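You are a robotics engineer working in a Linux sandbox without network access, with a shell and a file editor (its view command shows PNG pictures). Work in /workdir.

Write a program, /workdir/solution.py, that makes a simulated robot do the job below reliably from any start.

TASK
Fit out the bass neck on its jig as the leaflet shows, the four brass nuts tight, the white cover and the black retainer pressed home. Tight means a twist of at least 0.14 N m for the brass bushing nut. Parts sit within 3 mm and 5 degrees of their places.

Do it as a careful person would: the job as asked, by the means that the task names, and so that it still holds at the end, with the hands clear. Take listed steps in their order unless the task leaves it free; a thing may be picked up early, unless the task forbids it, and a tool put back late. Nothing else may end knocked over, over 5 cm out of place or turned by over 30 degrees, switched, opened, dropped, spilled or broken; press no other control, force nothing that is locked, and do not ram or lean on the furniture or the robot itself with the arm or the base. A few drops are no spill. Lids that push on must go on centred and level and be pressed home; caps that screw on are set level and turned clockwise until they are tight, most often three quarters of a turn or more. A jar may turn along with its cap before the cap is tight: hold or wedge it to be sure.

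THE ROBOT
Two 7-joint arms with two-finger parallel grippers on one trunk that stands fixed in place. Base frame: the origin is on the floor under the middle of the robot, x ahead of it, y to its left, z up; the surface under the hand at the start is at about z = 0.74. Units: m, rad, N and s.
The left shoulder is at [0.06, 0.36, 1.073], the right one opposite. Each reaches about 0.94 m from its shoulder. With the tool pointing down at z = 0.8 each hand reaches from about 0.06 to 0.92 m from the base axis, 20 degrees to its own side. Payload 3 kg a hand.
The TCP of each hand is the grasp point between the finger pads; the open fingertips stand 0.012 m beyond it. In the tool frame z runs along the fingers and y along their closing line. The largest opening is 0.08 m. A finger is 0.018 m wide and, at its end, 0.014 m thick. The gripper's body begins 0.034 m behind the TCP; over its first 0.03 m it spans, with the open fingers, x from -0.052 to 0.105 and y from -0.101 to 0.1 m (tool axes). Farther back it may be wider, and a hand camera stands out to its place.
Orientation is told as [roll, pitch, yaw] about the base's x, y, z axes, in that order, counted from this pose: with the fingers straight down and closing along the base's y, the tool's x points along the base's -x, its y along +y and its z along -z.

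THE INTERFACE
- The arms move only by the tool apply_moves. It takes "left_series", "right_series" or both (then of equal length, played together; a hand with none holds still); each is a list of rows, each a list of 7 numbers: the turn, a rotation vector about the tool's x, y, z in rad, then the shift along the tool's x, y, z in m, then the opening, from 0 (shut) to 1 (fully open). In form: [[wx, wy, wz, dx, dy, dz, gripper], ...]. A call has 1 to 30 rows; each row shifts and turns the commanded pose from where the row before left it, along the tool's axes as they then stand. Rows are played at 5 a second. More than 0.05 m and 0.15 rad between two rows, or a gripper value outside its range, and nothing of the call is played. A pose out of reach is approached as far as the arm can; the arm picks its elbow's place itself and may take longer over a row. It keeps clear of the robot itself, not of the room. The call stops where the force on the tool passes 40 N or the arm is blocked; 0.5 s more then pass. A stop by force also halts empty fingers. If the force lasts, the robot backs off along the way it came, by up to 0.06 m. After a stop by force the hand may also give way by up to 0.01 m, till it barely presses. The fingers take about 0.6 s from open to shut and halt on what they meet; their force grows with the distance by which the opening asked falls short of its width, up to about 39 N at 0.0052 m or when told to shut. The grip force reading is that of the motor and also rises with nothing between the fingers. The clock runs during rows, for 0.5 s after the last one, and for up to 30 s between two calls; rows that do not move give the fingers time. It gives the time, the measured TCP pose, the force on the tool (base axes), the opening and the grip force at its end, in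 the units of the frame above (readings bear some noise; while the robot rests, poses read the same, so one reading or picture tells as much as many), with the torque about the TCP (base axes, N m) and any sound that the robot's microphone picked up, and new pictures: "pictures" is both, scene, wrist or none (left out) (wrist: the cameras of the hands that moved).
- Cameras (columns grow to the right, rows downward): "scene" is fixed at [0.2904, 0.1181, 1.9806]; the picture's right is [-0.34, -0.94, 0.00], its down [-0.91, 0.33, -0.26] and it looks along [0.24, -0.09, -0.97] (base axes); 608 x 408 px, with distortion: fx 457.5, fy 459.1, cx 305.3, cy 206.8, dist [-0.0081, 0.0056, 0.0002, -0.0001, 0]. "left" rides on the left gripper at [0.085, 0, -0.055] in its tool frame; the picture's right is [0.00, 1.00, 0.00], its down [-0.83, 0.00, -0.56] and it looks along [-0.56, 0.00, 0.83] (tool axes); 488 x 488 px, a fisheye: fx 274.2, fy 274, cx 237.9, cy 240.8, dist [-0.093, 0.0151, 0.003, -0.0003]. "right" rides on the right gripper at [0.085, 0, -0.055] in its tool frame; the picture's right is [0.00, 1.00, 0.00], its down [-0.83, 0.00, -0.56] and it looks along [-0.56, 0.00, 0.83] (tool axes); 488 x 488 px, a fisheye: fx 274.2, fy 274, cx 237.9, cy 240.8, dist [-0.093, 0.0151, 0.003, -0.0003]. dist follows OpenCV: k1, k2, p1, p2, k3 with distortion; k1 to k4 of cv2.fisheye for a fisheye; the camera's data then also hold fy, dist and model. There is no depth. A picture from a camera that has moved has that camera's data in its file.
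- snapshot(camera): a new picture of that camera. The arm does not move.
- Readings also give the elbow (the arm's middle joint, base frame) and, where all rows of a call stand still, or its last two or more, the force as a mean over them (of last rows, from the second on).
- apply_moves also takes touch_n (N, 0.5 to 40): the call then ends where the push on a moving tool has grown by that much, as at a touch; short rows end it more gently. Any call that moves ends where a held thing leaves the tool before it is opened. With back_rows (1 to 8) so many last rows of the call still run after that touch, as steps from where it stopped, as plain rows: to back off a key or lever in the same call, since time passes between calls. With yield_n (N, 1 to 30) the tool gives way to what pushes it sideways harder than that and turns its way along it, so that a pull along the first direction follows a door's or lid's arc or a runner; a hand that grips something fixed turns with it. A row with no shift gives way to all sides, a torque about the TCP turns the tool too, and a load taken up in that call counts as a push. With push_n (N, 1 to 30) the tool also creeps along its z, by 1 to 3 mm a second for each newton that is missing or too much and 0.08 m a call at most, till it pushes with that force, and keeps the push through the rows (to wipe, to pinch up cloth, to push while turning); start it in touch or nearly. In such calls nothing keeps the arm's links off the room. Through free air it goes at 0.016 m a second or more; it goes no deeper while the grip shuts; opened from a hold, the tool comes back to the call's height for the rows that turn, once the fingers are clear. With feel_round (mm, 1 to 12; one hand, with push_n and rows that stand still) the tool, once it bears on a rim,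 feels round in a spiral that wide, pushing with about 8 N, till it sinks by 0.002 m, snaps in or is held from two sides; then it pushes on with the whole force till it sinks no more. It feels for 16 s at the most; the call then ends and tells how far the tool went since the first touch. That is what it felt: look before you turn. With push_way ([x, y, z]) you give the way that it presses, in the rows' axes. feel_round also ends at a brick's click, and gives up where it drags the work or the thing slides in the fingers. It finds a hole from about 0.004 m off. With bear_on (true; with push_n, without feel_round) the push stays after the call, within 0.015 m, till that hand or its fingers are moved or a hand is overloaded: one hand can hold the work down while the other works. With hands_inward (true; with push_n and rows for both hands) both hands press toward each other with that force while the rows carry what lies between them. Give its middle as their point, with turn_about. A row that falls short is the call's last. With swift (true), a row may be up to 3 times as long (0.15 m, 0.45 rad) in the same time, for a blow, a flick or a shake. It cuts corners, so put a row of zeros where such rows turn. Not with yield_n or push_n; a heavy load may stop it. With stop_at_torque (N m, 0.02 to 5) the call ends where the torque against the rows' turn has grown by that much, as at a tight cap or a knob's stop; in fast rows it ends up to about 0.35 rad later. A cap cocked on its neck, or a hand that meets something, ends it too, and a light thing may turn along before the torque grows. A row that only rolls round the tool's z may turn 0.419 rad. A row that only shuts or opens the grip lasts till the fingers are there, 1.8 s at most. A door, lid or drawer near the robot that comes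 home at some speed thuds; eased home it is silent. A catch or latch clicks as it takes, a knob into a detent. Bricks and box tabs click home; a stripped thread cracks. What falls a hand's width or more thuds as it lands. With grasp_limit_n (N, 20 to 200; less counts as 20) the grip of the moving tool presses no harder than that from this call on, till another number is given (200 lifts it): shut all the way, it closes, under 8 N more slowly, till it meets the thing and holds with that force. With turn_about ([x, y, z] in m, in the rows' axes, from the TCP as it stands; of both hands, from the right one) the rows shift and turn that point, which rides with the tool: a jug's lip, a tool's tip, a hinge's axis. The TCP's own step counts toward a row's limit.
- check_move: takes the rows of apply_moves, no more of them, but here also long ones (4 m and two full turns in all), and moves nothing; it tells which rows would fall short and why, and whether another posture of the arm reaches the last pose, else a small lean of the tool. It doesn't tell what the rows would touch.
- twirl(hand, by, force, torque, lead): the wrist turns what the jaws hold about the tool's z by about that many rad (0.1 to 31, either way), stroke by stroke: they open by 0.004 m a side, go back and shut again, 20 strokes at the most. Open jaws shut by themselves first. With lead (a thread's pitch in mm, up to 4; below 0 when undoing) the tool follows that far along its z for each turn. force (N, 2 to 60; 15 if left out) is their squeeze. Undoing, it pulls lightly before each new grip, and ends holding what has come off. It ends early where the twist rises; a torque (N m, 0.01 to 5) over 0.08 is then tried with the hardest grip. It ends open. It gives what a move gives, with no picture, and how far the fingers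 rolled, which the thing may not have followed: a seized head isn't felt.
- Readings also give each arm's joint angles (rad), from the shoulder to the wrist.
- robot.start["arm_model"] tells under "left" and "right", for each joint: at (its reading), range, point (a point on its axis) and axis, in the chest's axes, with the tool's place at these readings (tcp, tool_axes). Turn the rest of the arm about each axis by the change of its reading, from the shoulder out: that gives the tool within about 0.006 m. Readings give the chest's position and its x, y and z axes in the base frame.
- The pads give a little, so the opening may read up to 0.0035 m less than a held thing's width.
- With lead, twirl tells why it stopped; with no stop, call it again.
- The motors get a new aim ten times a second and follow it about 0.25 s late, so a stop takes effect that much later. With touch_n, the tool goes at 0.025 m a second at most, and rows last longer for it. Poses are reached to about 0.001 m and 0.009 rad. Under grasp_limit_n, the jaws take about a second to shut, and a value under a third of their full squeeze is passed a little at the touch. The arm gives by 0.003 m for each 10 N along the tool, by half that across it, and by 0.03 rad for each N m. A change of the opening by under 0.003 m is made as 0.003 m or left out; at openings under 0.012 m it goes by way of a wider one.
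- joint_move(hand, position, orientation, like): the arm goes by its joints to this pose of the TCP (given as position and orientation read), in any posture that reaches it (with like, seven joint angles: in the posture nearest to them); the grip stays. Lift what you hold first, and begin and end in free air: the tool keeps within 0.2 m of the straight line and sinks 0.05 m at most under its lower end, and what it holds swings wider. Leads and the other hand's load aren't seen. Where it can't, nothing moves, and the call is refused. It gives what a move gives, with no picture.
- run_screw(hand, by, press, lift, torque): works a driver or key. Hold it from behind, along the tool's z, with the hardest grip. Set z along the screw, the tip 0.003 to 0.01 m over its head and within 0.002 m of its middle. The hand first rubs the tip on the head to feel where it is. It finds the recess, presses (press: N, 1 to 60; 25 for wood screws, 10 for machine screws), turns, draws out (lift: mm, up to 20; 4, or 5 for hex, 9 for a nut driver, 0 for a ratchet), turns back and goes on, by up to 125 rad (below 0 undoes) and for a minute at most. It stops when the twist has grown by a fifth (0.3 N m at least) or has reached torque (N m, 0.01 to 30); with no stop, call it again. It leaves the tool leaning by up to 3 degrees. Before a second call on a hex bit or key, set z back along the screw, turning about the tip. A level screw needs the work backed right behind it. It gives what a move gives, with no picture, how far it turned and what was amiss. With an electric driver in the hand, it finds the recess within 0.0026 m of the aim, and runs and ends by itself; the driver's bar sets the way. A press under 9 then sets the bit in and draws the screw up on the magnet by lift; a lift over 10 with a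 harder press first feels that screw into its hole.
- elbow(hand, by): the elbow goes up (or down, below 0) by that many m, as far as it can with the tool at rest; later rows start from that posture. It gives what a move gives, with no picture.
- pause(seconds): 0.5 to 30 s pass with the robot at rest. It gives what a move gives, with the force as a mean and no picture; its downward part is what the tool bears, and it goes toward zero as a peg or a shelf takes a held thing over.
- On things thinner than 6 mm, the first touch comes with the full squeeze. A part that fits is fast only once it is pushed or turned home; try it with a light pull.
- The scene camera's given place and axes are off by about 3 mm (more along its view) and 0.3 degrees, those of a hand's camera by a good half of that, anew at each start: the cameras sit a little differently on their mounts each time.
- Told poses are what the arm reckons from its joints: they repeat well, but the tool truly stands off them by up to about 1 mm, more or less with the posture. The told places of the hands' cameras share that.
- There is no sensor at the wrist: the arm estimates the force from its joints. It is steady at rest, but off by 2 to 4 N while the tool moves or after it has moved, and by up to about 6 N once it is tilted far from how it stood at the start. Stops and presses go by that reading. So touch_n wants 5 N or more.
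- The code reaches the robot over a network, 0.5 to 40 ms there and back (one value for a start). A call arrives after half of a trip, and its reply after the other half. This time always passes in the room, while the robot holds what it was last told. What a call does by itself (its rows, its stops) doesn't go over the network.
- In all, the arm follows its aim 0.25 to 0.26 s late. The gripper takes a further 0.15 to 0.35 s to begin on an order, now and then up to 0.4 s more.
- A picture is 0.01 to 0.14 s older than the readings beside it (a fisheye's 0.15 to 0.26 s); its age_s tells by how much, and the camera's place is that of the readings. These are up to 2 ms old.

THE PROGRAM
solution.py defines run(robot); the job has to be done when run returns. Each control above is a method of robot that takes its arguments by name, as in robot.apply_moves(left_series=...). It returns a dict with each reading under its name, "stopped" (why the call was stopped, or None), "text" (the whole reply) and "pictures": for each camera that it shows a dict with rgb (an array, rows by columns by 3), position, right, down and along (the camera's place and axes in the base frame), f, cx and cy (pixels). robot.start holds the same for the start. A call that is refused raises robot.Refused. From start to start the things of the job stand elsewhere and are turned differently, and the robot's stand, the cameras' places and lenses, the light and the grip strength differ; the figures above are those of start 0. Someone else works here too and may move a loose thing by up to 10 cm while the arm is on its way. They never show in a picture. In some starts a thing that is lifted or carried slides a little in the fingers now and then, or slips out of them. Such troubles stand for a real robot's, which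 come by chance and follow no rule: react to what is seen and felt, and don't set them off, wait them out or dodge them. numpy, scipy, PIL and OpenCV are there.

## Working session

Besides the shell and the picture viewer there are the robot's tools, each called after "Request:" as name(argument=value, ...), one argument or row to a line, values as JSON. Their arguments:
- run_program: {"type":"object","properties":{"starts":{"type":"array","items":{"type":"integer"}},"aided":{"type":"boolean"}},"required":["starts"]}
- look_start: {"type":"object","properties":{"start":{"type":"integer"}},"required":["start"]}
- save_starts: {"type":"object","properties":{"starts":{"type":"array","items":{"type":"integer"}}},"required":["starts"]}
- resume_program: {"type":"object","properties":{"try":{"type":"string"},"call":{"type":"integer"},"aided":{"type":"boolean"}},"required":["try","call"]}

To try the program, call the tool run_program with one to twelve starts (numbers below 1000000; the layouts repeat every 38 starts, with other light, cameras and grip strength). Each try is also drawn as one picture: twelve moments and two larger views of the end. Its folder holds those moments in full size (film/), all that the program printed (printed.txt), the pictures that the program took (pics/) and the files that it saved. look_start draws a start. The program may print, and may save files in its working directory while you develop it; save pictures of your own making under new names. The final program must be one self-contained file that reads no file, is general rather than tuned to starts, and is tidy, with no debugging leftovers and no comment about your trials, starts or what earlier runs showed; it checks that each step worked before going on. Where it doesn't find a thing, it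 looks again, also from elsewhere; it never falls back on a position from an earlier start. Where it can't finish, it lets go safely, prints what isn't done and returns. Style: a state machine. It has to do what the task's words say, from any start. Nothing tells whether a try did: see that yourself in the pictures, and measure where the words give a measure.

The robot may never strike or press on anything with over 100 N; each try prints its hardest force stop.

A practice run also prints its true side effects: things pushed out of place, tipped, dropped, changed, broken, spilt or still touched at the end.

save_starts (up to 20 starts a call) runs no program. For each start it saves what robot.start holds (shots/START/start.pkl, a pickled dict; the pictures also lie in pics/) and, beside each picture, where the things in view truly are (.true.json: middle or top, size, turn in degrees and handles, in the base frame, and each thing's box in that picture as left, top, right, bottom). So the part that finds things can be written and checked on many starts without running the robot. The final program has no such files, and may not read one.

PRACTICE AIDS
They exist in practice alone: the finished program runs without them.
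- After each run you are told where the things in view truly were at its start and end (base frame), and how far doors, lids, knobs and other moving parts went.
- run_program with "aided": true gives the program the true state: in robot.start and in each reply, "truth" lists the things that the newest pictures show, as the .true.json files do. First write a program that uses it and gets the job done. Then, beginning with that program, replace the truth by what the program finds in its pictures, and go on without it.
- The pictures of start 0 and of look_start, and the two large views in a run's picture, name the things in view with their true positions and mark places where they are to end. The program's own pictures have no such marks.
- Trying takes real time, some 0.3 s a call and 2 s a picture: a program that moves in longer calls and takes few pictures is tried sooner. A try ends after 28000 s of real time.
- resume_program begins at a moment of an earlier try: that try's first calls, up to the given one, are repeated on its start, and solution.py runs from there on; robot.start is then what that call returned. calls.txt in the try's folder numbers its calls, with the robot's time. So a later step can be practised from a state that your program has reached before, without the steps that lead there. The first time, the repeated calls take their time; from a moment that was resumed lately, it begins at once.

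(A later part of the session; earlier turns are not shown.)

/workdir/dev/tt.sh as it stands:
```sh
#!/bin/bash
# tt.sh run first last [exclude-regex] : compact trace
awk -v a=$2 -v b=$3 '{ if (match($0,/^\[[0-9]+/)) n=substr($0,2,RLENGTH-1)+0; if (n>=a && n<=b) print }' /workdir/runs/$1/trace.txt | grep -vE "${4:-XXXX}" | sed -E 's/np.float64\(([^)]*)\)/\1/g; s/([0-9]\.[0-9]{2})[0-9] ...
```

```bash
cd /workdir && for s in 24 16; do echo == $s; n=$(grep "STATE RETAINER" runs/025_start$s/trace.txt | head -1 | sed -E 's/^\[([0-9]+).*/\1/'); dev/tt.sh 025_start$s $n $((n+150)) "found in|search_near|STATE" 200 | head -24; done; echo; grep -h "MOVE retainer\|insert.*" runs/02[45]*/trace.txt | grep -A1 "MOVE retainer" | grep -v "^--" | cut -c1-140; cat dev/lg.sh; cat dev/harness.py
```

```text
== 24
[362] MOVE retainer [814 111 750] seat left>right cost 2.1 lean 0,0 w5 p0.8
[364] sure retainer [1.28 0.29 0] [-0 -0 0.09] s=0.32 n=130
[367] grasp w 0.0038 want 0.0049 miss [0.31 0 -0.12]
[372] inhand [-0.6 -0 -0.1] [-0 -0.4 -0] s=0.82/0.82 n=37 0.0038
[377] grasp w 0.0177 want 0.0188 miss [0.18 0 0.23]
[383] inhand [-1.1 -0.2 -0.4] [0.2 -0.3 -0] s=0.67/0.67 n=58 0.0177
[422] insert True off [0.45 0.67 1.35] [-0.19 0.22 -0.35]
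[425] seen_in retainer 1/1 True s=0.50 n=54 tones [-0.43 0.05 -0.01] off [0.5 0.4 -0] TRUE [0.714 0.018 0.805] -12.0 63
[430] seen_in retainer 1/1 True s=0.48 n=51 tones [-0.46 0.05 -0.03] off [-0.6 -0.3 2] TRUE [0.713 0.018 0.805] -12.0 64
RETAINER: the retainer is not home
[445] anchor [-0.06 -0.38 -0.09] [-0.01 0.14 0.04] s=0.60 n=2484
[445] TRUTH [([713 18 805] -12 64)]
[451] seen_in retainer 1/1 True s=0.41 n=51 tones [-0.52 0.03 -0.03] off [-0.2 0.3 0] TRUE [0.713 0.018 0.805] -12.0 64
RETAINER: the retainer is not home
[466] anchor [-0.15 -0.03 0.11] [0.05 0.01 -0] s=0.60 n=2487
[466] TRUTH [([713 18 805] -12 64)]
[472] seen_in retainer 1/1 True s=0.47 n=51 tones [-0.47 0.05 -0.03] off [-0.4 0.2 2.1] TRUE [0.713 0.018 0.805] -12.0 64
RETAINER: the retainer is not home
[486] anchor [0.09 0.23 -0.04] [-0.27 -0.09 -0.08] s=0.61 n=2565
[486] TRUTH [([713 18 805] -12 64)]
[492] seen_in retainer 1/1 True s=0.49 n=51 tones [-0.5 0.05 -0.03] off [-0.2 -0.5 1.9] TRUE [0.713 0.018 0.805] -13.0 64
RETAINER: the retainer is not home
[506] anchor [0.02 0.05 -0.05] [-0.05 -0.16 -0.05] s=0.59 n=2564
[506] TRUTH [([713 18 805] -13 64)]
== 16
[307] MOVE retainer [390 -161 750] seat right>right cost 0.0 lean 0,0 w19 p0.0
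[309] sure retainer [-1.92 0.6 -0] [-0 0 0.01] s=0.29 n=66
[312] grasp w 0.0177 want 0.0188 miss [0.46 0 -1.16]
[315] inhand [-0.8 0.2 -0.2] [-0.3 -0.4 -0] s=0.63/0.63 n=58 0.0178
[342] insert True off [0.23 0.55 0.94] [0.16 -0.18 0.02]
[345] seen_in retainer 1/1 True s=0.45 n=55 tones [-0.35 0.07 -0.02] off [-0.3 0.4 2.1] TRUE [0.563 0.018 0.805] 180.0 64
[350] seen_in retainer 1/1 True s=0.40 n=51 tones [-0.47 0.05 -0.04] off [-0.2 0.9 0.1] TRUE [0.563 0.018 0.805] 180.0 64
RETAINER: the retainer is not home
[364] anchor [-0.03 0.6 0.13] [0.04 -0.08 -0.05] s=0.57 n=2522
[364] TRUTH [([563 18 805] 180 64)]
[370] seen_in retainer 1/1 True s=0.43 n=51 tones [-0.39 0.06 -0.04] off [-0.8 0.5 2] TRUE [0.563 0.017 0.805] 180.0 64
RETAINER: the retainer is not home
[384] anchor [0.02 -0.05 0.26] [-0.05 -0.09 0.07] s=0.58 n=2508
[384] TRUTH [([563 17 805] 180 64)]
[390] seen_in retainer 1/1 True s=0.46 n=51 tones [-0.51 0.05 -0.04] off [-0.9 0.5 2] TRUE [0.563 0.018 0.805] 179.0 64
RETAINER: the retainer is not home
[404] anchor [-0.09 0.15 -0.27] [-0.05 -0.03 -0.02] s=0.58 n=2514
[404] TRUTH [([563 18 805] 179 64)]
[410] seen_in retainer 1/1 False s=0.39 n=51 tones [-0.47 0.05 -0.04] off [-0.8 0.6 2.1] 
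[414] seen_in retainer 2/2 True s=0.40 n=109 tones [-0.61 0.07 -0.03] off [-0.3 0.5 0.4] TRUE [0.563 0.017 0.805] 179.0 64
RETAINER: the retainer is not home
[428] anchor [0.12 -0.07 0.07] [-0.03 -0.04 -0] s=0.58 n=2513
[428] TRUTH [([563 17 805] 179 64)]
[434] seen_in retainer 1/1 True s=0.43 n=51 tones [-0.39 0.05 -0.04] off [-0.8 0.5 2.1] TRUE [0.563 0.017 0.805] 179.0 64

[102 t=247] MOVE retainer [740.0, 16.0, 750.0] spot right>right cost 0.3 lean 0,0 w19 p0.0
[152 t=342]  insert True off [-0.14, 0.55, 0.43] [0.07, 0.05, -0.1]
[477 t=884] MOVE retainer [440.0, -394.0, 750.0] seat right>right cost 0.0 lean 0,0 w19 p0.0
[490 t=905]  insert True off [-0.36, -0.07, 0.2] [-0.06, 0.24, -0.13]
[352 t=624] MOVE retainer [551.0, -15.0, 750.0] seat right>right cost 0.0 lean 1,0 w19 p0.0
[365 t=641]  insert True off [0.22, 0.29, 0.66] [0.18, 0.07, 0.22]
[427 t=734] MOVE retainer [670.0, -183.0, 754.0] seat right>left cost 3.8 lean 6,0 w19 p0.6
[455 t=793]  insert True off [0.25, -0.14, 0.95] [-0.01, -0.16, -0.09]
[356 t=609] MOVE retainer [412.0, -294.0, 750.0] seat right>right cost 0.0 lean 0,0 w19 p0.0
[371 t=632]  insert True off [-0.28, 0.55, 0.71] [-0.07, 0.08, -0.16]
[337 t=615] MOVE retainer [782.0, -40.0, 749.0] seat right>right cost 1.9 lean 15,15 w19 p0.0
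[354 t=640]  insert True off [0.41, 0.27, 0.02] [-0.21, 0.16, -0.01]
[356 t=619] MOVE retainer [478.0, -232.0, 750.0] seat right>right cost 0.0 lean 0,0 w19 p0.0
[370 t=638]  insert True off [0.64, -0.06, 0.95] [-0.25, -0.09, 0.03]
[307 t=556] MOVE retainer [390.0, -161.0, 750.0] seat right>right cost 0.0 lean 0,0 w19 p0.0
[342 t=598]  insert True off [0.23, 0.55, 0.94] [0.16, -0.18, 0.02]
[362 t=676] MOVE retainer [416.0, -307.0, 750.0] seat right>right cost 0.0 lean 0,0 w19 p0.0
[375 t=695]  insert True off [0.22, -0.18, 0.79] [-0.07, 0.07, -0.12]
[341 t=580] MOVE retainer [664.0, -262.0, 758.0] seat right>right cost 0.0 lean 0,0 w19 p0.0
[416 t=671]  insert True off [-1.01, -1.15, 2.18] [-0.03, 0.21, 0.34]
[362 t=638] MOVE retainer [814.0, 111.0, 750.0] seat left>right cost 2.1 lean 0,0 w5 p0.8
[422 t=730]  insert True off [0.45, 0.67, 1.35] [-0.19, 0.22, -0.35]
[321 t=554] MOVE retainer [818.0, -352.0, 751.0] seat right>right cost 0.0 lean 1,0 w19 p0.0
[337 t=578]  insert True off [0.18, -0.02, 1.58] [-0.22, -0.01, 0.04]
#!/bin/bash
# lg.sh run first last
awk -v a=$2 -v b=$3 '$1>=a && $1<=b' /workdir/runs/$1/log.txt | sed -E "s/apply_moves \{'//; s/_series': '/ /; s/ rows sum//; s/position=/p=/; s/orientation=/o=/; s/ grasp_force=/ gf=/; s/stop=None //; s/stop=stopped in row ([0-9]+) \(\w+ hand\): (.{24})[^=]*p=/STOP\1 \2 p=/; s/stops so far[^|]*\|?//; s/stopped in row.*//; s/, / /g; s/'push_way': \[[^]]*\]//; s/torque=/T=/; s/force=/F=/; s/width=/w=/; s/joint angles=/j=/" | cut -c1-${4:-300}


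# ================= dev harness =================
import pickle, os, sys, time, io, traceback, json
class Proxy:
    def __init__(s, robot, n=0):
        s._r = robot; s.Refused = robot.Refused; s.start = robot.start; s.n = n; s.truth = robot.start.get('truth'); s.verbose = False; s.t = robot.start.get('t', 0)
    def __getattr__(s, name):
        f = getattr(s._r, name)
        def call(**k):
            r = f(**k); s.n += 1
            if r.get('truth'): s.truth = r['truth']
            s.t = r.get('t', s.t)
            with open('log.txt', 'a') as o:
                kk = {a: (b if not a.endswith('series') else f'{len(b)} rows sum {np.sum(b, 0)[:6].round(4).tolist()} g={b[-1][6]:.3f}') for a, b in k.items() if a != 'pictures'}
                side = 'left' if ('left_series' in k or k.get('hand') == 'left') else 'right'
                extra = ' '.join(f"{x}={r[side + '_' + x]}" for x in ('position', 'orientation', 'force', 'torque', 'width', 'grasp_force', 'joint angles') if side + '_' + x in r)
                notes = ' | '.join(l for l in r['text'].split('\n') if not l.startswith(('left_', 'right_', 'chest', 't:', 'truth')) and 'joints allow' not in l)
                o.write(f"{s.n} t={s.t} {name} {kk} -> stop={r.get('stopped')} {extra} :: {notes[:400]}\n")
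            return r
        return call
_look = Hand.look
def _saving_look(self, *a, **k):
    p = _look(self, *a, **k); d = dict(p.__dict__); d['rgb'] = p.rgb.astype(np.uint8)
    d = {x: y for x, y in d.items() if x in ('rgb', 'focal', 'centre', 'bend', 'told', 'place', 'tool', 'width', 'tint')}
    d['truth'] = self.rig.robot.truth; d['side'] = self.side
    pickle.dump(d, open(f'p{self.rig.robot.n:04d}_{self.side}.pkl', 'wb')); p.n = self.rig.robot.n
    return p
Hand.look = _saving_look
def fmt(T): return f"{(T[:3,3]*1e3).round(2).tolist()} {np.degrees(turn_vector(T)).round(2).tolist()}"
def mmdeg(s): return f"{(s[:3]*1e3).round(2).tolist()} {np.degrees(s[3:]).round(2).tolist()}"
_G = globals()
class _P(pickle.Pickler):
    def persistent_id(s, o):
        if isinstance(o, Proxy): return ('robot', None)
        if isinstance(o, State): return ('state', o.name)
        if isinstance(o, type) and _G.get(o.__name__) is o and o.__module__ == _G['__name__']: return ('g', o.__name__)
        if type(o).__module__ == _G['__name__'] and type(o).__name__ in ('Shape', 'Kind'):
            for k, v in _G.items():
                if v is o and k.isupper(): return ('g', k)
def save_state(obj, robot, tag=''):
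    with open(f'state_{robot.n:04d}_{tag}.pkl', 'wb') as f: _P(f).dump((robot.n, obj))
def load_state(path, robot):
    class U(pickle.Unpickler):
        def persistent_load(s, p): return robot if p[0] == 'robot' else State[p[1]] if p[0] == 'state' else _G[p[1]]
    n, obj = U(open(path, 'rb')).load(); robot.n = n
    return obj
def true_pose(t):
    c = np.array(t['centre']); y = math.radians(t['yaw']); n = t['name']
    if n == 'machine head': T = pose(c, yaw=y + math.pi / 2) @ pose([-.023, 0, -.027])
    elif n == 'bass neck': T = pose(c, yaw=y) @ pose([.2935, 0, .001])
    else: T = pose(c, yaw=y + (math.pi / 2 if 'bone' in n else 0)) @ pose([0, 0, -{'headstock washer': .00075, 'bone string nut': .0056, 'brass bushing nut': .004, 'truss rod cover': .005, 'round string retainer': .01}[n]])
    return T
def find_state(robot):
    import glob
    best = None; k = json.loads(state_key(robot.start))
    for f in sorted(glob.glob('/workdir/runs/*/state_*.pkl'), key=os.path.getmtime, reverse=True):
        m = f[:-4] + '.key'
        if not os.path.exists(m): continue
        q = json.loads(open(m).read()); d = abs(q[0] - k[0]) / 1000 + np.abs(np.array(q[1:]) - np.array(k[1:])).max()
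        if best is None or d < best[0] - 1e-9: best = (d, f)
    print('resume', k, best)
    if best and best[0] < .004: return load_state(best[1], robot)
def state_key(r): return json.dumps([r.get('t'), r.get('right_position'), r.get('left_position')])
def checkpoint(obj, rig, tag):
    r = rig.reading = rig.robot.pause(seconds=0.5); save_state(obj, rig.robot, tag)
    open(f'state_{rig.robot.n:04d}_{tag}.key', 'w').write(state_key(r))
```

```bash
cd /workdir && cat src/d_hand.py
```

```text
# ---------------------------------------------------------------- the robot

class Trouble(Exception):
    """A step did not work out."""


class Rig:
    """The robot with its two hands and its newest readings."""

    def __init__(self, robot):
        self.robot, self.reading = robot, robot.start
        self.left, self.right = Hand(self, "left"), Hand(self, "right")
        self.hands = (self.right, self.left)

    def other(self, hand):
        return self.left if hand is self.right else self.right

    def play(self, series, pictures="none", **options):
        """Plays each hand's rows; tells whether they ran to their end."""
        length = max(len(rows) for rows in series.values())
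        for first in range(0, length, 30):
            last = min(first + 30, length)
            parts = {hand.side + "_series": (rows + [[0.0] * 6 + rows[-1][6:]] * length)[first:last]
                     for hand, rows in series.items()}
            self.reading = self.robot.apply_moves(pictures=pictures if last == length else "none", **parts, **options)
            if self.reading["stopped"] or "out of reach" in self.reading["text"]:
                for hand in series:
                    hand.aim = hand.pose
                return False
        return True

    def go(self, targets, speed=0.24, rest=0, **options):
        """Moves the hands to their targets together; tells whether they got there without a stop."""
        count = max(hand.rows_needed(hand.aim, target, speed) for hand, target in targets.items())
        series = {hand: hand.rows(hand.aim, target, count) + [hand.row()] * rest for hand, target in targets.items()}
        return self.play(series, **options) and all([hand.arrive(target) for hand, target in targets.items()])


class Hand:
    """One arm with its gripper and camera.

    aim is the pose that its motors are taken to aim at. mount is how its camera truly sits, bias how far the tool's
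    reading is off from what the camera's place tells, and offset brings that place into accord with the other hand's.
    """

    def __init__(self, rig, side):
        self.rig, self.side, self.sign = rig, side, 1 if side == "left" else -1
        self.shoulder = np.array([0.06, 0.36 * self.sign, 1.073])
        self.parking = pose([0.38, 0.55 * self.sign, 1.05], pointing())
        self.mount, self.bias, self.offset, self.tint = np.eye(4), np.zeros(6), np.zeros(3), None
        self.aim, self.opening, self.easy_posture = self.pose, self.width, list(self.read("joint angles"))

    def read(self, name):
        return self.rig.reading[f"{self.side}_{name}"]

    @property
    def pose(self):
        axes = Rotation.from_euler("xyz", self.read("orientation")).as_matrix() @ FINGERS_DOWN
        return nudged(pose(self.read("position"), axes), self.bias)

    @property
    def width(self):
        return self.read("width")

    @property
    def last_joint(self):
        return self.read("joint angles")[6]

    @property
    def is_parked(self):
        return gap(self.aim, self.parking)[0] < 20 * MM

    @property
    def is_wound_up(self):
        """Whether the upper arm has turned far from its usual posture, for which the camera was set right."""
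        return abs(self.read("joint angles")[2]) > 1.4

    def bearing(self, tools):
        return np.arctan2(tools[..., 1, 3] - self.shoulder[1], tools[..., 0, 3] - self.shoulder[0])

    def wrist(self, tools):
        """How far the last joint stands from the middle of its range at these poses."""
        return wrap(yaw_of(tools[..., :3, :3] @ FINGERS_DOWN) - self.bearing(tools) + self.sign * math.pi / 4)

    def spare_reach(self, tools):
        """How much farther the arm could stretch at these poses."""
        way = tools[..., :3, 2]
        arm = tools[..., :3, 3] - 0.21 * way - self.shoulder
        return 0.719 - np.hypot((arm * way).sum(-1), np.linalg.norm(np.cross(arm, way), axis=-1) - 0.088)

    def strain(self, tools):
        """How awkward these poses are for the arm; infinite where it cannot take them."""
        lean, bearing, spare = np.arccos(np.clip(-tools[..., 2, 2], -1, 1)), self.bearing(tools), self.spare_reach(tools)
        sideways = tools[..., 1, 2] * np.cos(bearing) - tools[..., 0, 2] * np.sin(bearing)
        wrist = np.abs(self.wrist(tools)) + 0.8 * np.abs(sideways)
        cost = 1.5 * lean + 0.05 * wrist + np.maximum(wrist - 2, 0) + np.maximum(1 - spare / (30 * MM), 0)
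        return np.where((lean < 1.1) & (wrist < 2.65) & (spare > 6 * MM), cost, np.inf)

    def drawn_in(self, tool, by):
        """The pose, moved level toward the shoulder."""
        return shifted(tool, by * unit((self.shoulder - tool[:3, 3]) * [1, 1, 0]))

    def swing(self, start, end):
        """The turn from one pose to the other: about the vertical, the way that the wrist allows, and the rest."""
        yaw = self.wrist(end) - self.wrist(start) + self.bearing(end) - self.bearing(start)
        return yaw, turn_vector(start[:3, :3].T @ turn(-UP * yaw) @ end[:3, :3])

    def rows_needed(self, start, end, speed):
        yaw, rest = self.swing(start, end)
        return max(1, math.ceil(gap(start, end)[0] * 5 / speed), math.ceil((abs(yaw) + np.linalg.norm(rest)) / 0.145))

    def between(self, start, end, count):
        """The poses that cut the way from start to end into so many steps."""
        yaw, rest = self.swing(start, end)
        return [pose(start[:3, 3] + share * (end - start)[:3, 3], turn(UP * yaw * share) @ start[:3, :3] @ turn(rest * share))
                for share in np.linspace(0, 1, count + 1)]

    def row(self, roll=0.0, ahead=0.0):
        return [0.0, 0.0, float(roll), 0.0, 0.0, float(ahead), float(np.clip(self.opening / 0.08, 0, 1))]

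    def rows(self, start, end, count):
        steps = [inverse(a) @ b for a, b in itertools.pairwise(self.between(start, end, count))]
        return [turn_vector(step).tolist() + step[:3, 3].tolist() + self.row()[6:] for step in steps]

    def arrive(self, target):
        """Takes in where the tool has come to rest; tells whether that is at the target."""
        far, turned = gap(self.pose, target)
        near = far < 8 * MM and turned < 0.08
        self.aim = nudged(target, 0.4 * step_between(target, self.pose)) if near else self.pose
        return near

    def go(self, target, speed=0.24, **options):
        return self.rig.go({self: target}, speed, **options)

    def follow(self, stations, speed=0.24, rest=0, **options):
        """Moves through several poses in one go, with a short halt at each corner."""
        rows = []
        for start, end in itertools.pairwise([self.aim] + stations):
            rows += [self.row()] * bool(rows) + self.rows(start, end, self.rows_needed(start, end, speed))
        return self.rig.play({self: rows + [self.row()] * rest}, **options) and self.arrive(stations[-1])

    def land(self, target, tolerance):
        """Comes to the target, anew if need be, till the tool stands within the tolerance sideways."""
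        arrived = self.go(target, 0.08, rest=1)
        for _ in range(5):
            miss = step_between(target, self.pose)
            if not arrived or np.linalg.norm(miss[:2]) < tolerance and np.linalg.norm(miss[3:]) < 0.012:
                break
            arrived = self.follow([shifted(target, np.array([1.5, 1.5, 3]) * MM), target], rest=1)
        return arrived

    def ease_to(self, target, force=7):
        """Moves gently till the tool is at the target or bears on something; tells how far short it is held up."""
        way = unit((target - self.pose)[:3, 3])
        for _ in range(3):
            before = self.pose
            free = self.go(target, 0.025, touch_n=force)
            short, gone = (target - self.pose)[:3, 3] @ way, gap(self.pose, before)[0]
            if short < 0.6 * MM or not free and min(short, gone) < 2.5 * MM:
                break
        return 0.0 if free else short

    def push_down(self, force, rows, **options):
        """Plays the rows while pressing straight down with that force."""
        self.rig.play({self: rows}, push_n=force, push_way=(-self.pose[2, :3]).tolist(), **options)
        self.aim = self.pose

    def roll(self, angle, step, ahead=0.0, **options):
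        """Turns the last joint (clockwise seen from the wrist) in rows of that step; tells whether nothing stopped it."""
        count = max(1, math.ceil(abs(angle) / step))
        done = self.rig.play({self: [self.row(angle / count, ahead / count)] * count}, **options)
        self.aim = self.pose
        return done

    def unwind(self):
        """Takes the arm by its joints to the parking place, in a posture like the one it began with."""
        with contextlib.suppress(self.rig.robot.Refused):
            self.rig.reading = self.rig.robot.joint_move(hand=self.side, position=self.parking[:3, 3].tolist(),
                                                         orientation=[0.0, 0.0, 0.0], like=self.easy_posture)
        self.aim = self.pose

    def set_opening(self, width, **options):
        self.opening = width
        return self.rig.play({self: [self.row()]}, **options)

    def look(self):
        """A picture of the hand's camera, whose told place also shows how far the tool's reading is off."""
        self.rig.play({self: [self.row()]}, pictures="wrist")
        shot = self.rig.reading["pictures"][self.side]
        self.tint = table_tint(shot["rgb"]) if self.tint is None else self.tint
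        picture = Picture(shot, self.width, self.mount, self.offset, self.tint)
        change = step_between(self.pose, picture.tool)
        self.bias, self.aim = self.bias + change, nudged(self.aim, change)
        return picture


def camera_on(spot, distance, yaw=0.0, pitch=0.0):
    """The tool's pose at which its camera looks straight at the spot."""
    axes = pointing(yaw, pitch)
    return pose(spot - axes @ (CAMERA_SEAT[:3, 3] + distance * CAMERA_SEAT[:3, 2]), axes)
```

```bash
cd /workdir && dev/lg.sh 025_start16 315 346 210; echo; dev/lg.sh 025_start17 370 376 210; dev/lg.sh 025_start8 330 338 210
```

```text
315 t=568.5 right 1 [0.0 0.0 0.0 0.0 0.0 0.0] g=0.000'} -> p=[0.5645 0.0233 0.856] o=[0.0 0.002 1.307] F=[0.1 -0.8 0.8] T=[0.1 0.1 0.05] w=0.0178 gf=30.4 j=[0.316 0.574 0.354 1.887 -0.288 0.731 -0.475] :: 
316 t=569.9 right 3 [0.0034 0.0071 -0.0011 0.0006 -0.0002 0.0306] g=0.000'} -> p=[0.5647 0.0222 0.8256] o=[-0.002 0.008 1.307] F=[0.1 1.7 1.9] T=[-0.06 0.12 0.16] w=0.0178 gf=29.9 j=[0.335 0.632 0.328 1.876 -0.
317 t=570.9 right 3 [0.0 0.0 0.0 -0.0001 0.0 0.0122] g=0.000' 'touch_n': 7} -> STOP2 the force on the tool ch p=[0.5648 0.022 0.8227] o=[-0.002 0.008 1.307] F=[-0.5 0.6 1.8] T=[0.13 0.15 0.23] w=0.0178 gf=30.0 
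318 t=571.8 right 2 [0.0004 0.0003 -0.001 -0.0002 0.0002 0.0094] g=0.000' 'touch_n': 7} -> STOP2 the force on the tool ch p=[0.5649 0.0221 0.8226] o=[-0.002 0.01 1.307] F=[0.3 2.2 1.1] T=[-0.08 0.19 0.13] w=0.0
319 t=572.7 right 2 [0.0006 -0.0015 -0.0016 -0.0005 -0.0003 -0.003] g=0.000'} -> p=[0.5648 0.0232 0.8256] o=[-0.002 0.008 1.307] F=[1.2 1.2 0.3] T=[-0.03 0.28 0.08] w=0.0178 gf=30.0 j=[0.337 0.634 0.328 1.873 -
320 t=574.0 right 4 [0.0002 0.0002 -0.0007 0.0002 -0.0003 0.0] g=0.000'} -> p=[0.5652 0.023 0.8254] o=[-0.002 0.008 1.307] F=[0.6 0.6 0.5] T=[0.07 0.29 0.12] w=0.0178 gf=30.1 j=[0.337 0.635 0.328 1.871 -0.316 0
321 t=575.4 right 4 [0.0002 0.0002 -0.0007 0.0002 -0.0001 -0.0001] g=0.000'} -> p=[0.5652 0.022 0.8253] o=[-0.002 0.008 1.307] F=[1.2 0.7 0.0] T=[-0.03 0.23 0.0] w=0.0178 gf=30.4 j=[0.335 0.634 0.328 1.874 -0.3
322 t=576.6 right 4 [0.0002 0.0002 -0.0007 -0.0002 0.0 -0.0001] g=0.000'} -> p=[0.5647 0.0225 0.8257] o=[-0.002 0.008 1.316] F=[0.3 -1.2 1.7] T=[0.27 0.01 -0.06] w=0.0178 gf=30.2 j=[0.335 0.634 0.33 1.874 -0.31
323 t=578.0 right 4 [0.0002 0.0002 0.0029 -0.0001 -0.0002 0.0001] g=0.000'} -> p=[0.5653 0.0229 0.8258] o=[-0.002 0.008 1.316] F=[0.7 -1.0 1.0] T=[0.2 0.15 0.01] w=0.0178 gf=29.9 j=[0.335 0.635 0.33 1.871 -0.31
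324 t=579.2 right 4 [0.0002 0.0002 0.0029 0.0002 -0.0 0.0001] g=0.000'} -> p=[0.5653 0.0225 0.8259] o=[-0.002 0.009 1.307] F=[0.8 0.1 1.3] T=[0.04 0.25 0.07] w=0.0178 gf=30.0 j=[0.337 0.634 0.328 1.873 -0.316 0
325 t=580.3 right 3 [0.0 0.0 0.0 -0.0001 0.0 0.0125] g=0.000' 'touch_n': 7} -> STOP3 the force on the tool ch p=[0.5654 0.0226 0.8225] o=[-0.002 0.01 1.307] F=[0.0 -0.1 1.4] T=[0.17 0.14 0.0] w=0.0178 gf=30.4 j
326 t=581.3 right 2 [0.0004 -0.0013 -0.001 0.0001 0.0001 0.0093] g=0.000' 'touch_n': 7} -> STOP2 the force on the tool ch p=[0.5655 0.0225 0.8224] o=[-0.002 0.01 1.307] F=[-0.5 -0.3 1.1] T=[0.02 0.19 0.01] w=0.
327 t=582.2 right 2 [0.0006 -0.0015 -0.0016 -0.0001 0.0009 -0.0032] g=0.000'} -> p=[0.5646 0.0228 0.8253] o=[-0.002 0.01 1.307] F=[1.0 -1.0 0.2] T=[0.11 0.19 -0.07] w=0.0178 gf=30.2 j=[0.337 0.634 0.328 1.874 -
328 t=583.3 right 3 [0.0 0.0 0.0 -0.0001 0.0 0.0119] g=0.000' 'touch_n': 7} -> STOP3 the force on the tool ch p=[0.5648 0.0227 0.822] o=[-0.003 0.007 1.307] F=[1.4 1.3 0.2] T=[0.06 0.29 0.03] w=0.0178 gf=29.8 j
329 t=584.3 right 2 [-0.0006 0.0021 -0.001 -0.0001 0.0002 0.0085] g=0.000' 'touch_n': 7} -> STOP2 the force on the tool ch p=[0.5649 0.0225 0.8217] o=[-0.003 0.007 1.307] F=[1.4 1.1 -0.5] T=[0.02 0.31 0.06] w=0
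330 t=585.2 right 2 [-0.0004 0.0015 -0.0016 0.0003 0.0009 -0.0039] g=0.000'} -> p=[0.563 0.0225 0.8255] o=[-0.003 0.007 1.307] F=[1.0 1.4 0.2] T=[-0.07 0.16 -0.11] w=0.0178 gf=30.7 j=[0.339 0.63 0.328 1.881 -0.
331 t=586.5 right 4 [-0.0002 0.0006 -0.0007 -0.0001 -0.0004 -0.0] g=0.000'} -> p=[0.5642 0.0225 0.8261] o=[-0.003 0.007 1.307] F=[0.3 1.6 0.2] T=[0.11 0.2 0.07] w=0.0178 gf=30.1 j=[0.337 0.63 0.328 1.88 -0.318 
332 t=587.7 right 3 [0.0 0.0 0.0 -0.0001 0.0 0.0127] g=0.000' 'touch_n': 7} -> STOP3 the force on the tool ch p=[0.5641 0.0226 0.8212] o=[-0.003 0.007 1.307] F=[0.7 0.7 0.4] T=[-0.05 0.17 0.06] w=0.0178 gf=29.7
333 t=588.6 right 2 [-0.0002 0.0009 -0.001 0.0001 0.0 0.0082] g=0.000' 'touch_n': 7} -> STOP2 the force on the tool ch p=[0.5639 0.0228 0.8209] o=[-0.003 0.007 1.307] F=[0.0 0.0 0.0] T=[0.08 0.12 0.1] w=0.0178 
334 t=589.5 right 2 [-0.0004 0.0015 -0.0016 0.001 -0.0004 -0.0047] g=0.000'} -> p=[0.5641 0.0214 0.8257] o=[-0.003 0.007 1.316] F=[-0.4 -0.3 -0.2] T=[0.17 0.06 -0.02] w=0.0178 gf=29.7 j=[0.333 0.63 0.33 1.881 -
335 t=590.8 right 4 [-0.0002 0.0006 0.0029 -0.0001 0.0001 0.0001] g=0.000'} -> p=[0.5641 0.0219 0.8259] o=[-0.005 0.007 1.316] F=[0.2 0.2 -0.7] T=[0.03 0.19 0.09] w=0.0178 gf=29.9 j=[0.335 0.63 0.33 1.881 -0.31
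336 t=592.0 right 3 [0.0 0.0 0.0 -0.0001 0.0 0.0125] g=0.000' 'touch_n': 7} -> STOP3 the force on the tool ch p=[0.564 0.0216 0.8201] o=[-0.003 0.007 1.316] F=[0.6 0.4 1.3] T=[0.08 0.16 0.02] w=0.0178 gf=29.8 j
337 t=593.3 right 2 [0.0005 0.0009 0.0044 -0.0002 0.0 0.0069] g=0.000' 'touch_n': 7} -> STOP2 the force on the tool ch p=[0.5639 0.0223 0.8181] o=[-0.004 0.007 1.307] F=[0.8 0.8 1.9] T=[0.05 0.23 -0.02] w=0.017
338 t=594.2 right 2 [-0.0014 0.0015 -0.0016 0.0007 -0.001 -0.0075] g=0.000'} -> p=[0.5647 0.0209 0.8265] o=[-0.004 0.007 1.307] F=[1.6 0.9 -0.4] T=[0.1 0.14 -0.13] w=0.0178 gf=29.9 j=[0.333 0.628 0.328 1.881 -0
339 t=595.5 right 4 [-0.0006 0.0006 -0.0007 -0.0002 0.0001 0.0004] g=0.000'} -> p=[0.5645 0.0214 0.826] o=[-0.004 0.007 1.307] F=[2.0 1.0 0.6] T=[0.17 0.37 0.07] w=0.0178 gf=30.0 j=[0.335 0.63 0.328 1.881 -0.31
340 t=596.9 right 3 [0.0 0.0 0.0 -0.0001 0.0 0.0126] g=0.000' 'touch_n': 7} -> STOP3 the force on the tool ch p=[0.5644 0.0215 0.8168] o=[-0.004 0.009 1.307] F=[1.3 0.2 1.4] T=[0.06 0.1 0.11] w=0.0178 gf=30.1 j
341 t=597.6 right 1 [-0.0008 -0.0011 -0.001 0.0 -0.0002 0.0037] g=0.000' 'touch_n': 7} -> p=[0.5645 0.0215 0.8168] o=[-0.005 0.007 1.307] F=[0.0 0.8 6.9] T=[0.02 0.13 0.1] w=0.0178 gf=30.3 j=[0.34 0.648 0.319 1
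342 t=598.3 right 1 [-0.0007 0.0004 -0.0004 0.0 -0.0 0.0015] g=0.000' 'touch_n': 7} -> p=[0.5648 0.0226 0.8155] o=[-0.005 0.005 1.309] F=[0.4 2.8 8.2] T=[0.1 0.1 0.16] w=0.0178 gf=30.0 j=[0.344 0.653 0.319 1.87
343 t=599.9 right 1 [0.0 0.0 0.0 0.0 0.0 0.0] g=0.310'} -> p=[0.5647 0.0225 0.8154] o=[-0.003 0.009 1.307] F=[1.0 0.2 0.8] T=[0.15 0.1 0.15] w=0.0248 gf=0.0 j=[0.344 0.653 0.319 1.873 -0.325 0.672 -0.449] :: 
344 t=601.2 right 4 [-0.0 0.0 0.0 0.0002 -0.0001 -0.045] g=0.310'} -> p=[0.5649 0.0212 0.8565] o=[-0.004 0.009 1.316] F=[0.4 0.2 -0.1] T=[-0.11 0.25 -0.01] w=0.0248 gf=0.1 j=[0.318 0.571 0.351 1.887 -0.291 0.73
345 t=601.9 right 1 [0.0 0.0 0.0 0.0 0.0 0.0] g=0.310'} -> p=[0.5648 0.0214 0.8565] o=[-0.002 0.009 1.316] F=[0.3 0.2 0.0] T=[-0.12 0.24 -0.01] w=0.0248 gf=0.2 j=[0.319 0.572 0.351 1.885 -0.291 0.738 -0.48] :: 
346 t=605.0 right 12 [-0.0116 -0.0032 1.311 -0.0005 0.0007 0.0194] g=0.000'} -> p=[0.5649 0.0224 0.8379] o=[-0.003 0.005 0.002] F=[0.7 0.4 1.3] T=[0.15 0.22 0.1] w=0.0 gf=23.9 j=[0.546 0.581 0.106 1.885 -0.093 

370 t=688.6 right 1 [0.0 0.0 0.0 0.0 0.0 0.0] g=0.000'} -> p=[0.5659 0.0213 0.8577] o=[-0.003 -0.004 1.312] F=[-0.4 -2.0 0.3] T=[0.14 -0.17 0.05] w=0.0179 gf=30.9 j=[0.309 0.569 0.356 1.892 -0.286 0.724 -0.482]
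371 t=690.0 right 3 [0.0007 0.0114 -0.0001 -0.0002 0.0003 0.0316] g=0.000'} -> p=[0.566 0.0212 0.8269] o=[0.0 0.012 1.312] F=[-0.2 -0.6 0.5] T=[0.08 -0.18 -0.05] w=0.0179 gf=30.9 j=[0.333 0.632 0.33 1.871 -0.31
372 t=691.4 right 4 [0.0004 -0.0006 -0.0004 -0.0001 0.0001 0.0002] g=0.000'} -> p=[0.5664 0.0218 0.8263] o=[0.0 0.012 1.312] F=[0.3 0.2 0.6] T=[0.11 -0.18 0.19] w=0.0179 gf=30.3 j=[0.333 0.635 0.33 1.868 -0.316
373 t=692.7 right 4 [0.0004 -0.0006 -0.0004 0.0002 0.0002 -0.0] g=0.000'} -> p=[0.5661 0.0217 0.8262] o=[0.0 0.012 1.312] F=[0.2 -0.4 0.8] T=[-0.1 -0.14 0.14] w=0.0179 gf=31.1 j=[0.333 0.635 0.33 1.869 -0.316 0
374 t=693.9 right 3 [0.0 0.0 0.0 -0.0001 0.0 0.0121] g=0.000' 'touch_n': 7} -> STOP3 the force on the tool ch p=[0.5662 0.0216 0.823] o=[0.0 0.012 1.312] F=[-0.5 0.2 1.8] T=[-0.04 -0.18 0.07] w=0.0179 gf=31.0 j
375 t=695.1 right 2 [0.0005 -0.0009 -0.0007 -0.0 0.0003 0.0088] g=0.000' 'touch_n': 7} -> STOP2 the force on the tool ch p=[0.5661 0.0214 0.8161] o=[0.0 0.012 1.311] F=[-1.0 -0.7 3.1] T=[0.1 -0.38 0.01] w=0.017
376 t=696.2 right 1 [0.0 0.0 0.0 0.0 0.0 0.0] g=0.310'} -> p=[0.5659 0.0214 0.8159] o=[-0.002 0.007 1.312] F=[-1.1 -0.7 2.1] T=[-0.07 -0.43 0.11] w=0.0248 gf=0.1 j=[0.337 0.653 0.323 1.871 -0.323 0.674 -0.457] 
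330 t=569.3 right 3 [0.0026 0.0056 0.0 0.0004 0.0 0.0306] g=0.000'} -> p=[0.6153 -0.0284 0.8239] o=[-0.002 0.006 1.313] F=[0.0 -0.1 1.8] T=[0.04 -0.14 0.03] w=0.0177 gf=37.2 j=[0.262 0.663 0.297 1.82 -0.29 0.70
331 t=570.7 right 4 [0.0008 0.0005 -0.0001 -0.0002 0.0 -0.0008] g=0.000'} -> p=[0.6155 -0.0282 0.8252] o=[-0.002 0.006 1.313] F=[0.0 -0.7 2.0] T=[0.06 -0.08 -0.01] w=0.0177 gf=37.4 j=[0.26 0.66 0.298 1.82 -0.28
332 t=572.0 right 4 [0.0008 0.0005 -0.0001 -0.0001 0.0001 -0.0002] g=0.000'} -> p=[0.6151 -0.0278 0.8249] o=[-0.005 0.012 1.313] F=[-0.3 0.6 2.3] T=[0.07 -0.07 -0.04] w=0.0177 gf=37.5 j=[0.267 0.661 0.293 1.817
333 t=573.3 right 4 [-0.0004 -0.0019 -0.0001 0.0 -0.0001 -0.0004] g=0.000'} -> p=[0.6157 -0.0271 0.826] o=[-0.005 0.012 1.313] F=[0.2 0.4 2.3] T=[-0.03 -0.09 0.0] w=0.0177 gf=36.6 j=[0.267 0.661 0.293 1.813 -0.
334 t=574.7 right 4 [-0.0004 -0.0019 -0.0001 0.0003 0.0 0.0001] g=0.000'} -> p=[0.6155 -0.0276 0.8257] o=[-0.002 0.004 1.313] F=[-0.1 0.8 1.7] T=[-0.07 -0.22 0.01] w=0.0177 gf=36.9 j=[0.262 0.66 0.298 1.819 -0.
335 t=575.7 right 3 [0.0 0.0 0.0 -0.0001 0.0001 0.0121] g=0.000' 'touch_n': 7} -> STOP3 the force on the tool ch p=[0.6153 -0.0278 0.8229] o=[-0.002 0.004 1.313] F=[0.2 0.5 1.6] T=[-0.05 -0.11 0.04] w=0.0177 gf
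336 t=576.9 right 2 [0.0011 0.002 -0.0002 -0.0001 -0.0001 0.0092] g=0.000' 'touch_n': 7} -> STOP2 the force on the tool ch p=[0.6155 -0.028 0.8165] o=[-0.002 0.004 1.313] F=[0.1 0.2 2.3] T=[-0.06 -0.15 0.09] w=
337 t=577.7 right 1 [0.0011 0.002 -0.0002 -0.0002 0.0001 0.0028] g=0.000' 'touch_n': 7} -> p=[0.6156 -0.0278 0.8164] o=[-0.005 0.011 1.314] F=[-1.8 -1.6 7.9] T=[0.0 -0.13 0.07] w=0.0177 gf=36.9 j=[0.272 0.679 0
338 t=579.5 right 1 [0.0 0.0 0.0 0.0 0.0 0.0] g=0.310'} -> p=[0.6155 -0.0279 0.8166] o=[-0.004 0.013 1.312] F=[-0.1 0.0 1.7] T=[-0.03 -0.18 0.07] w=0.0248 gf=0.1 j=[0.271 0.679 0.288 1.812 -0.298 0.7 -0.583] ::
```

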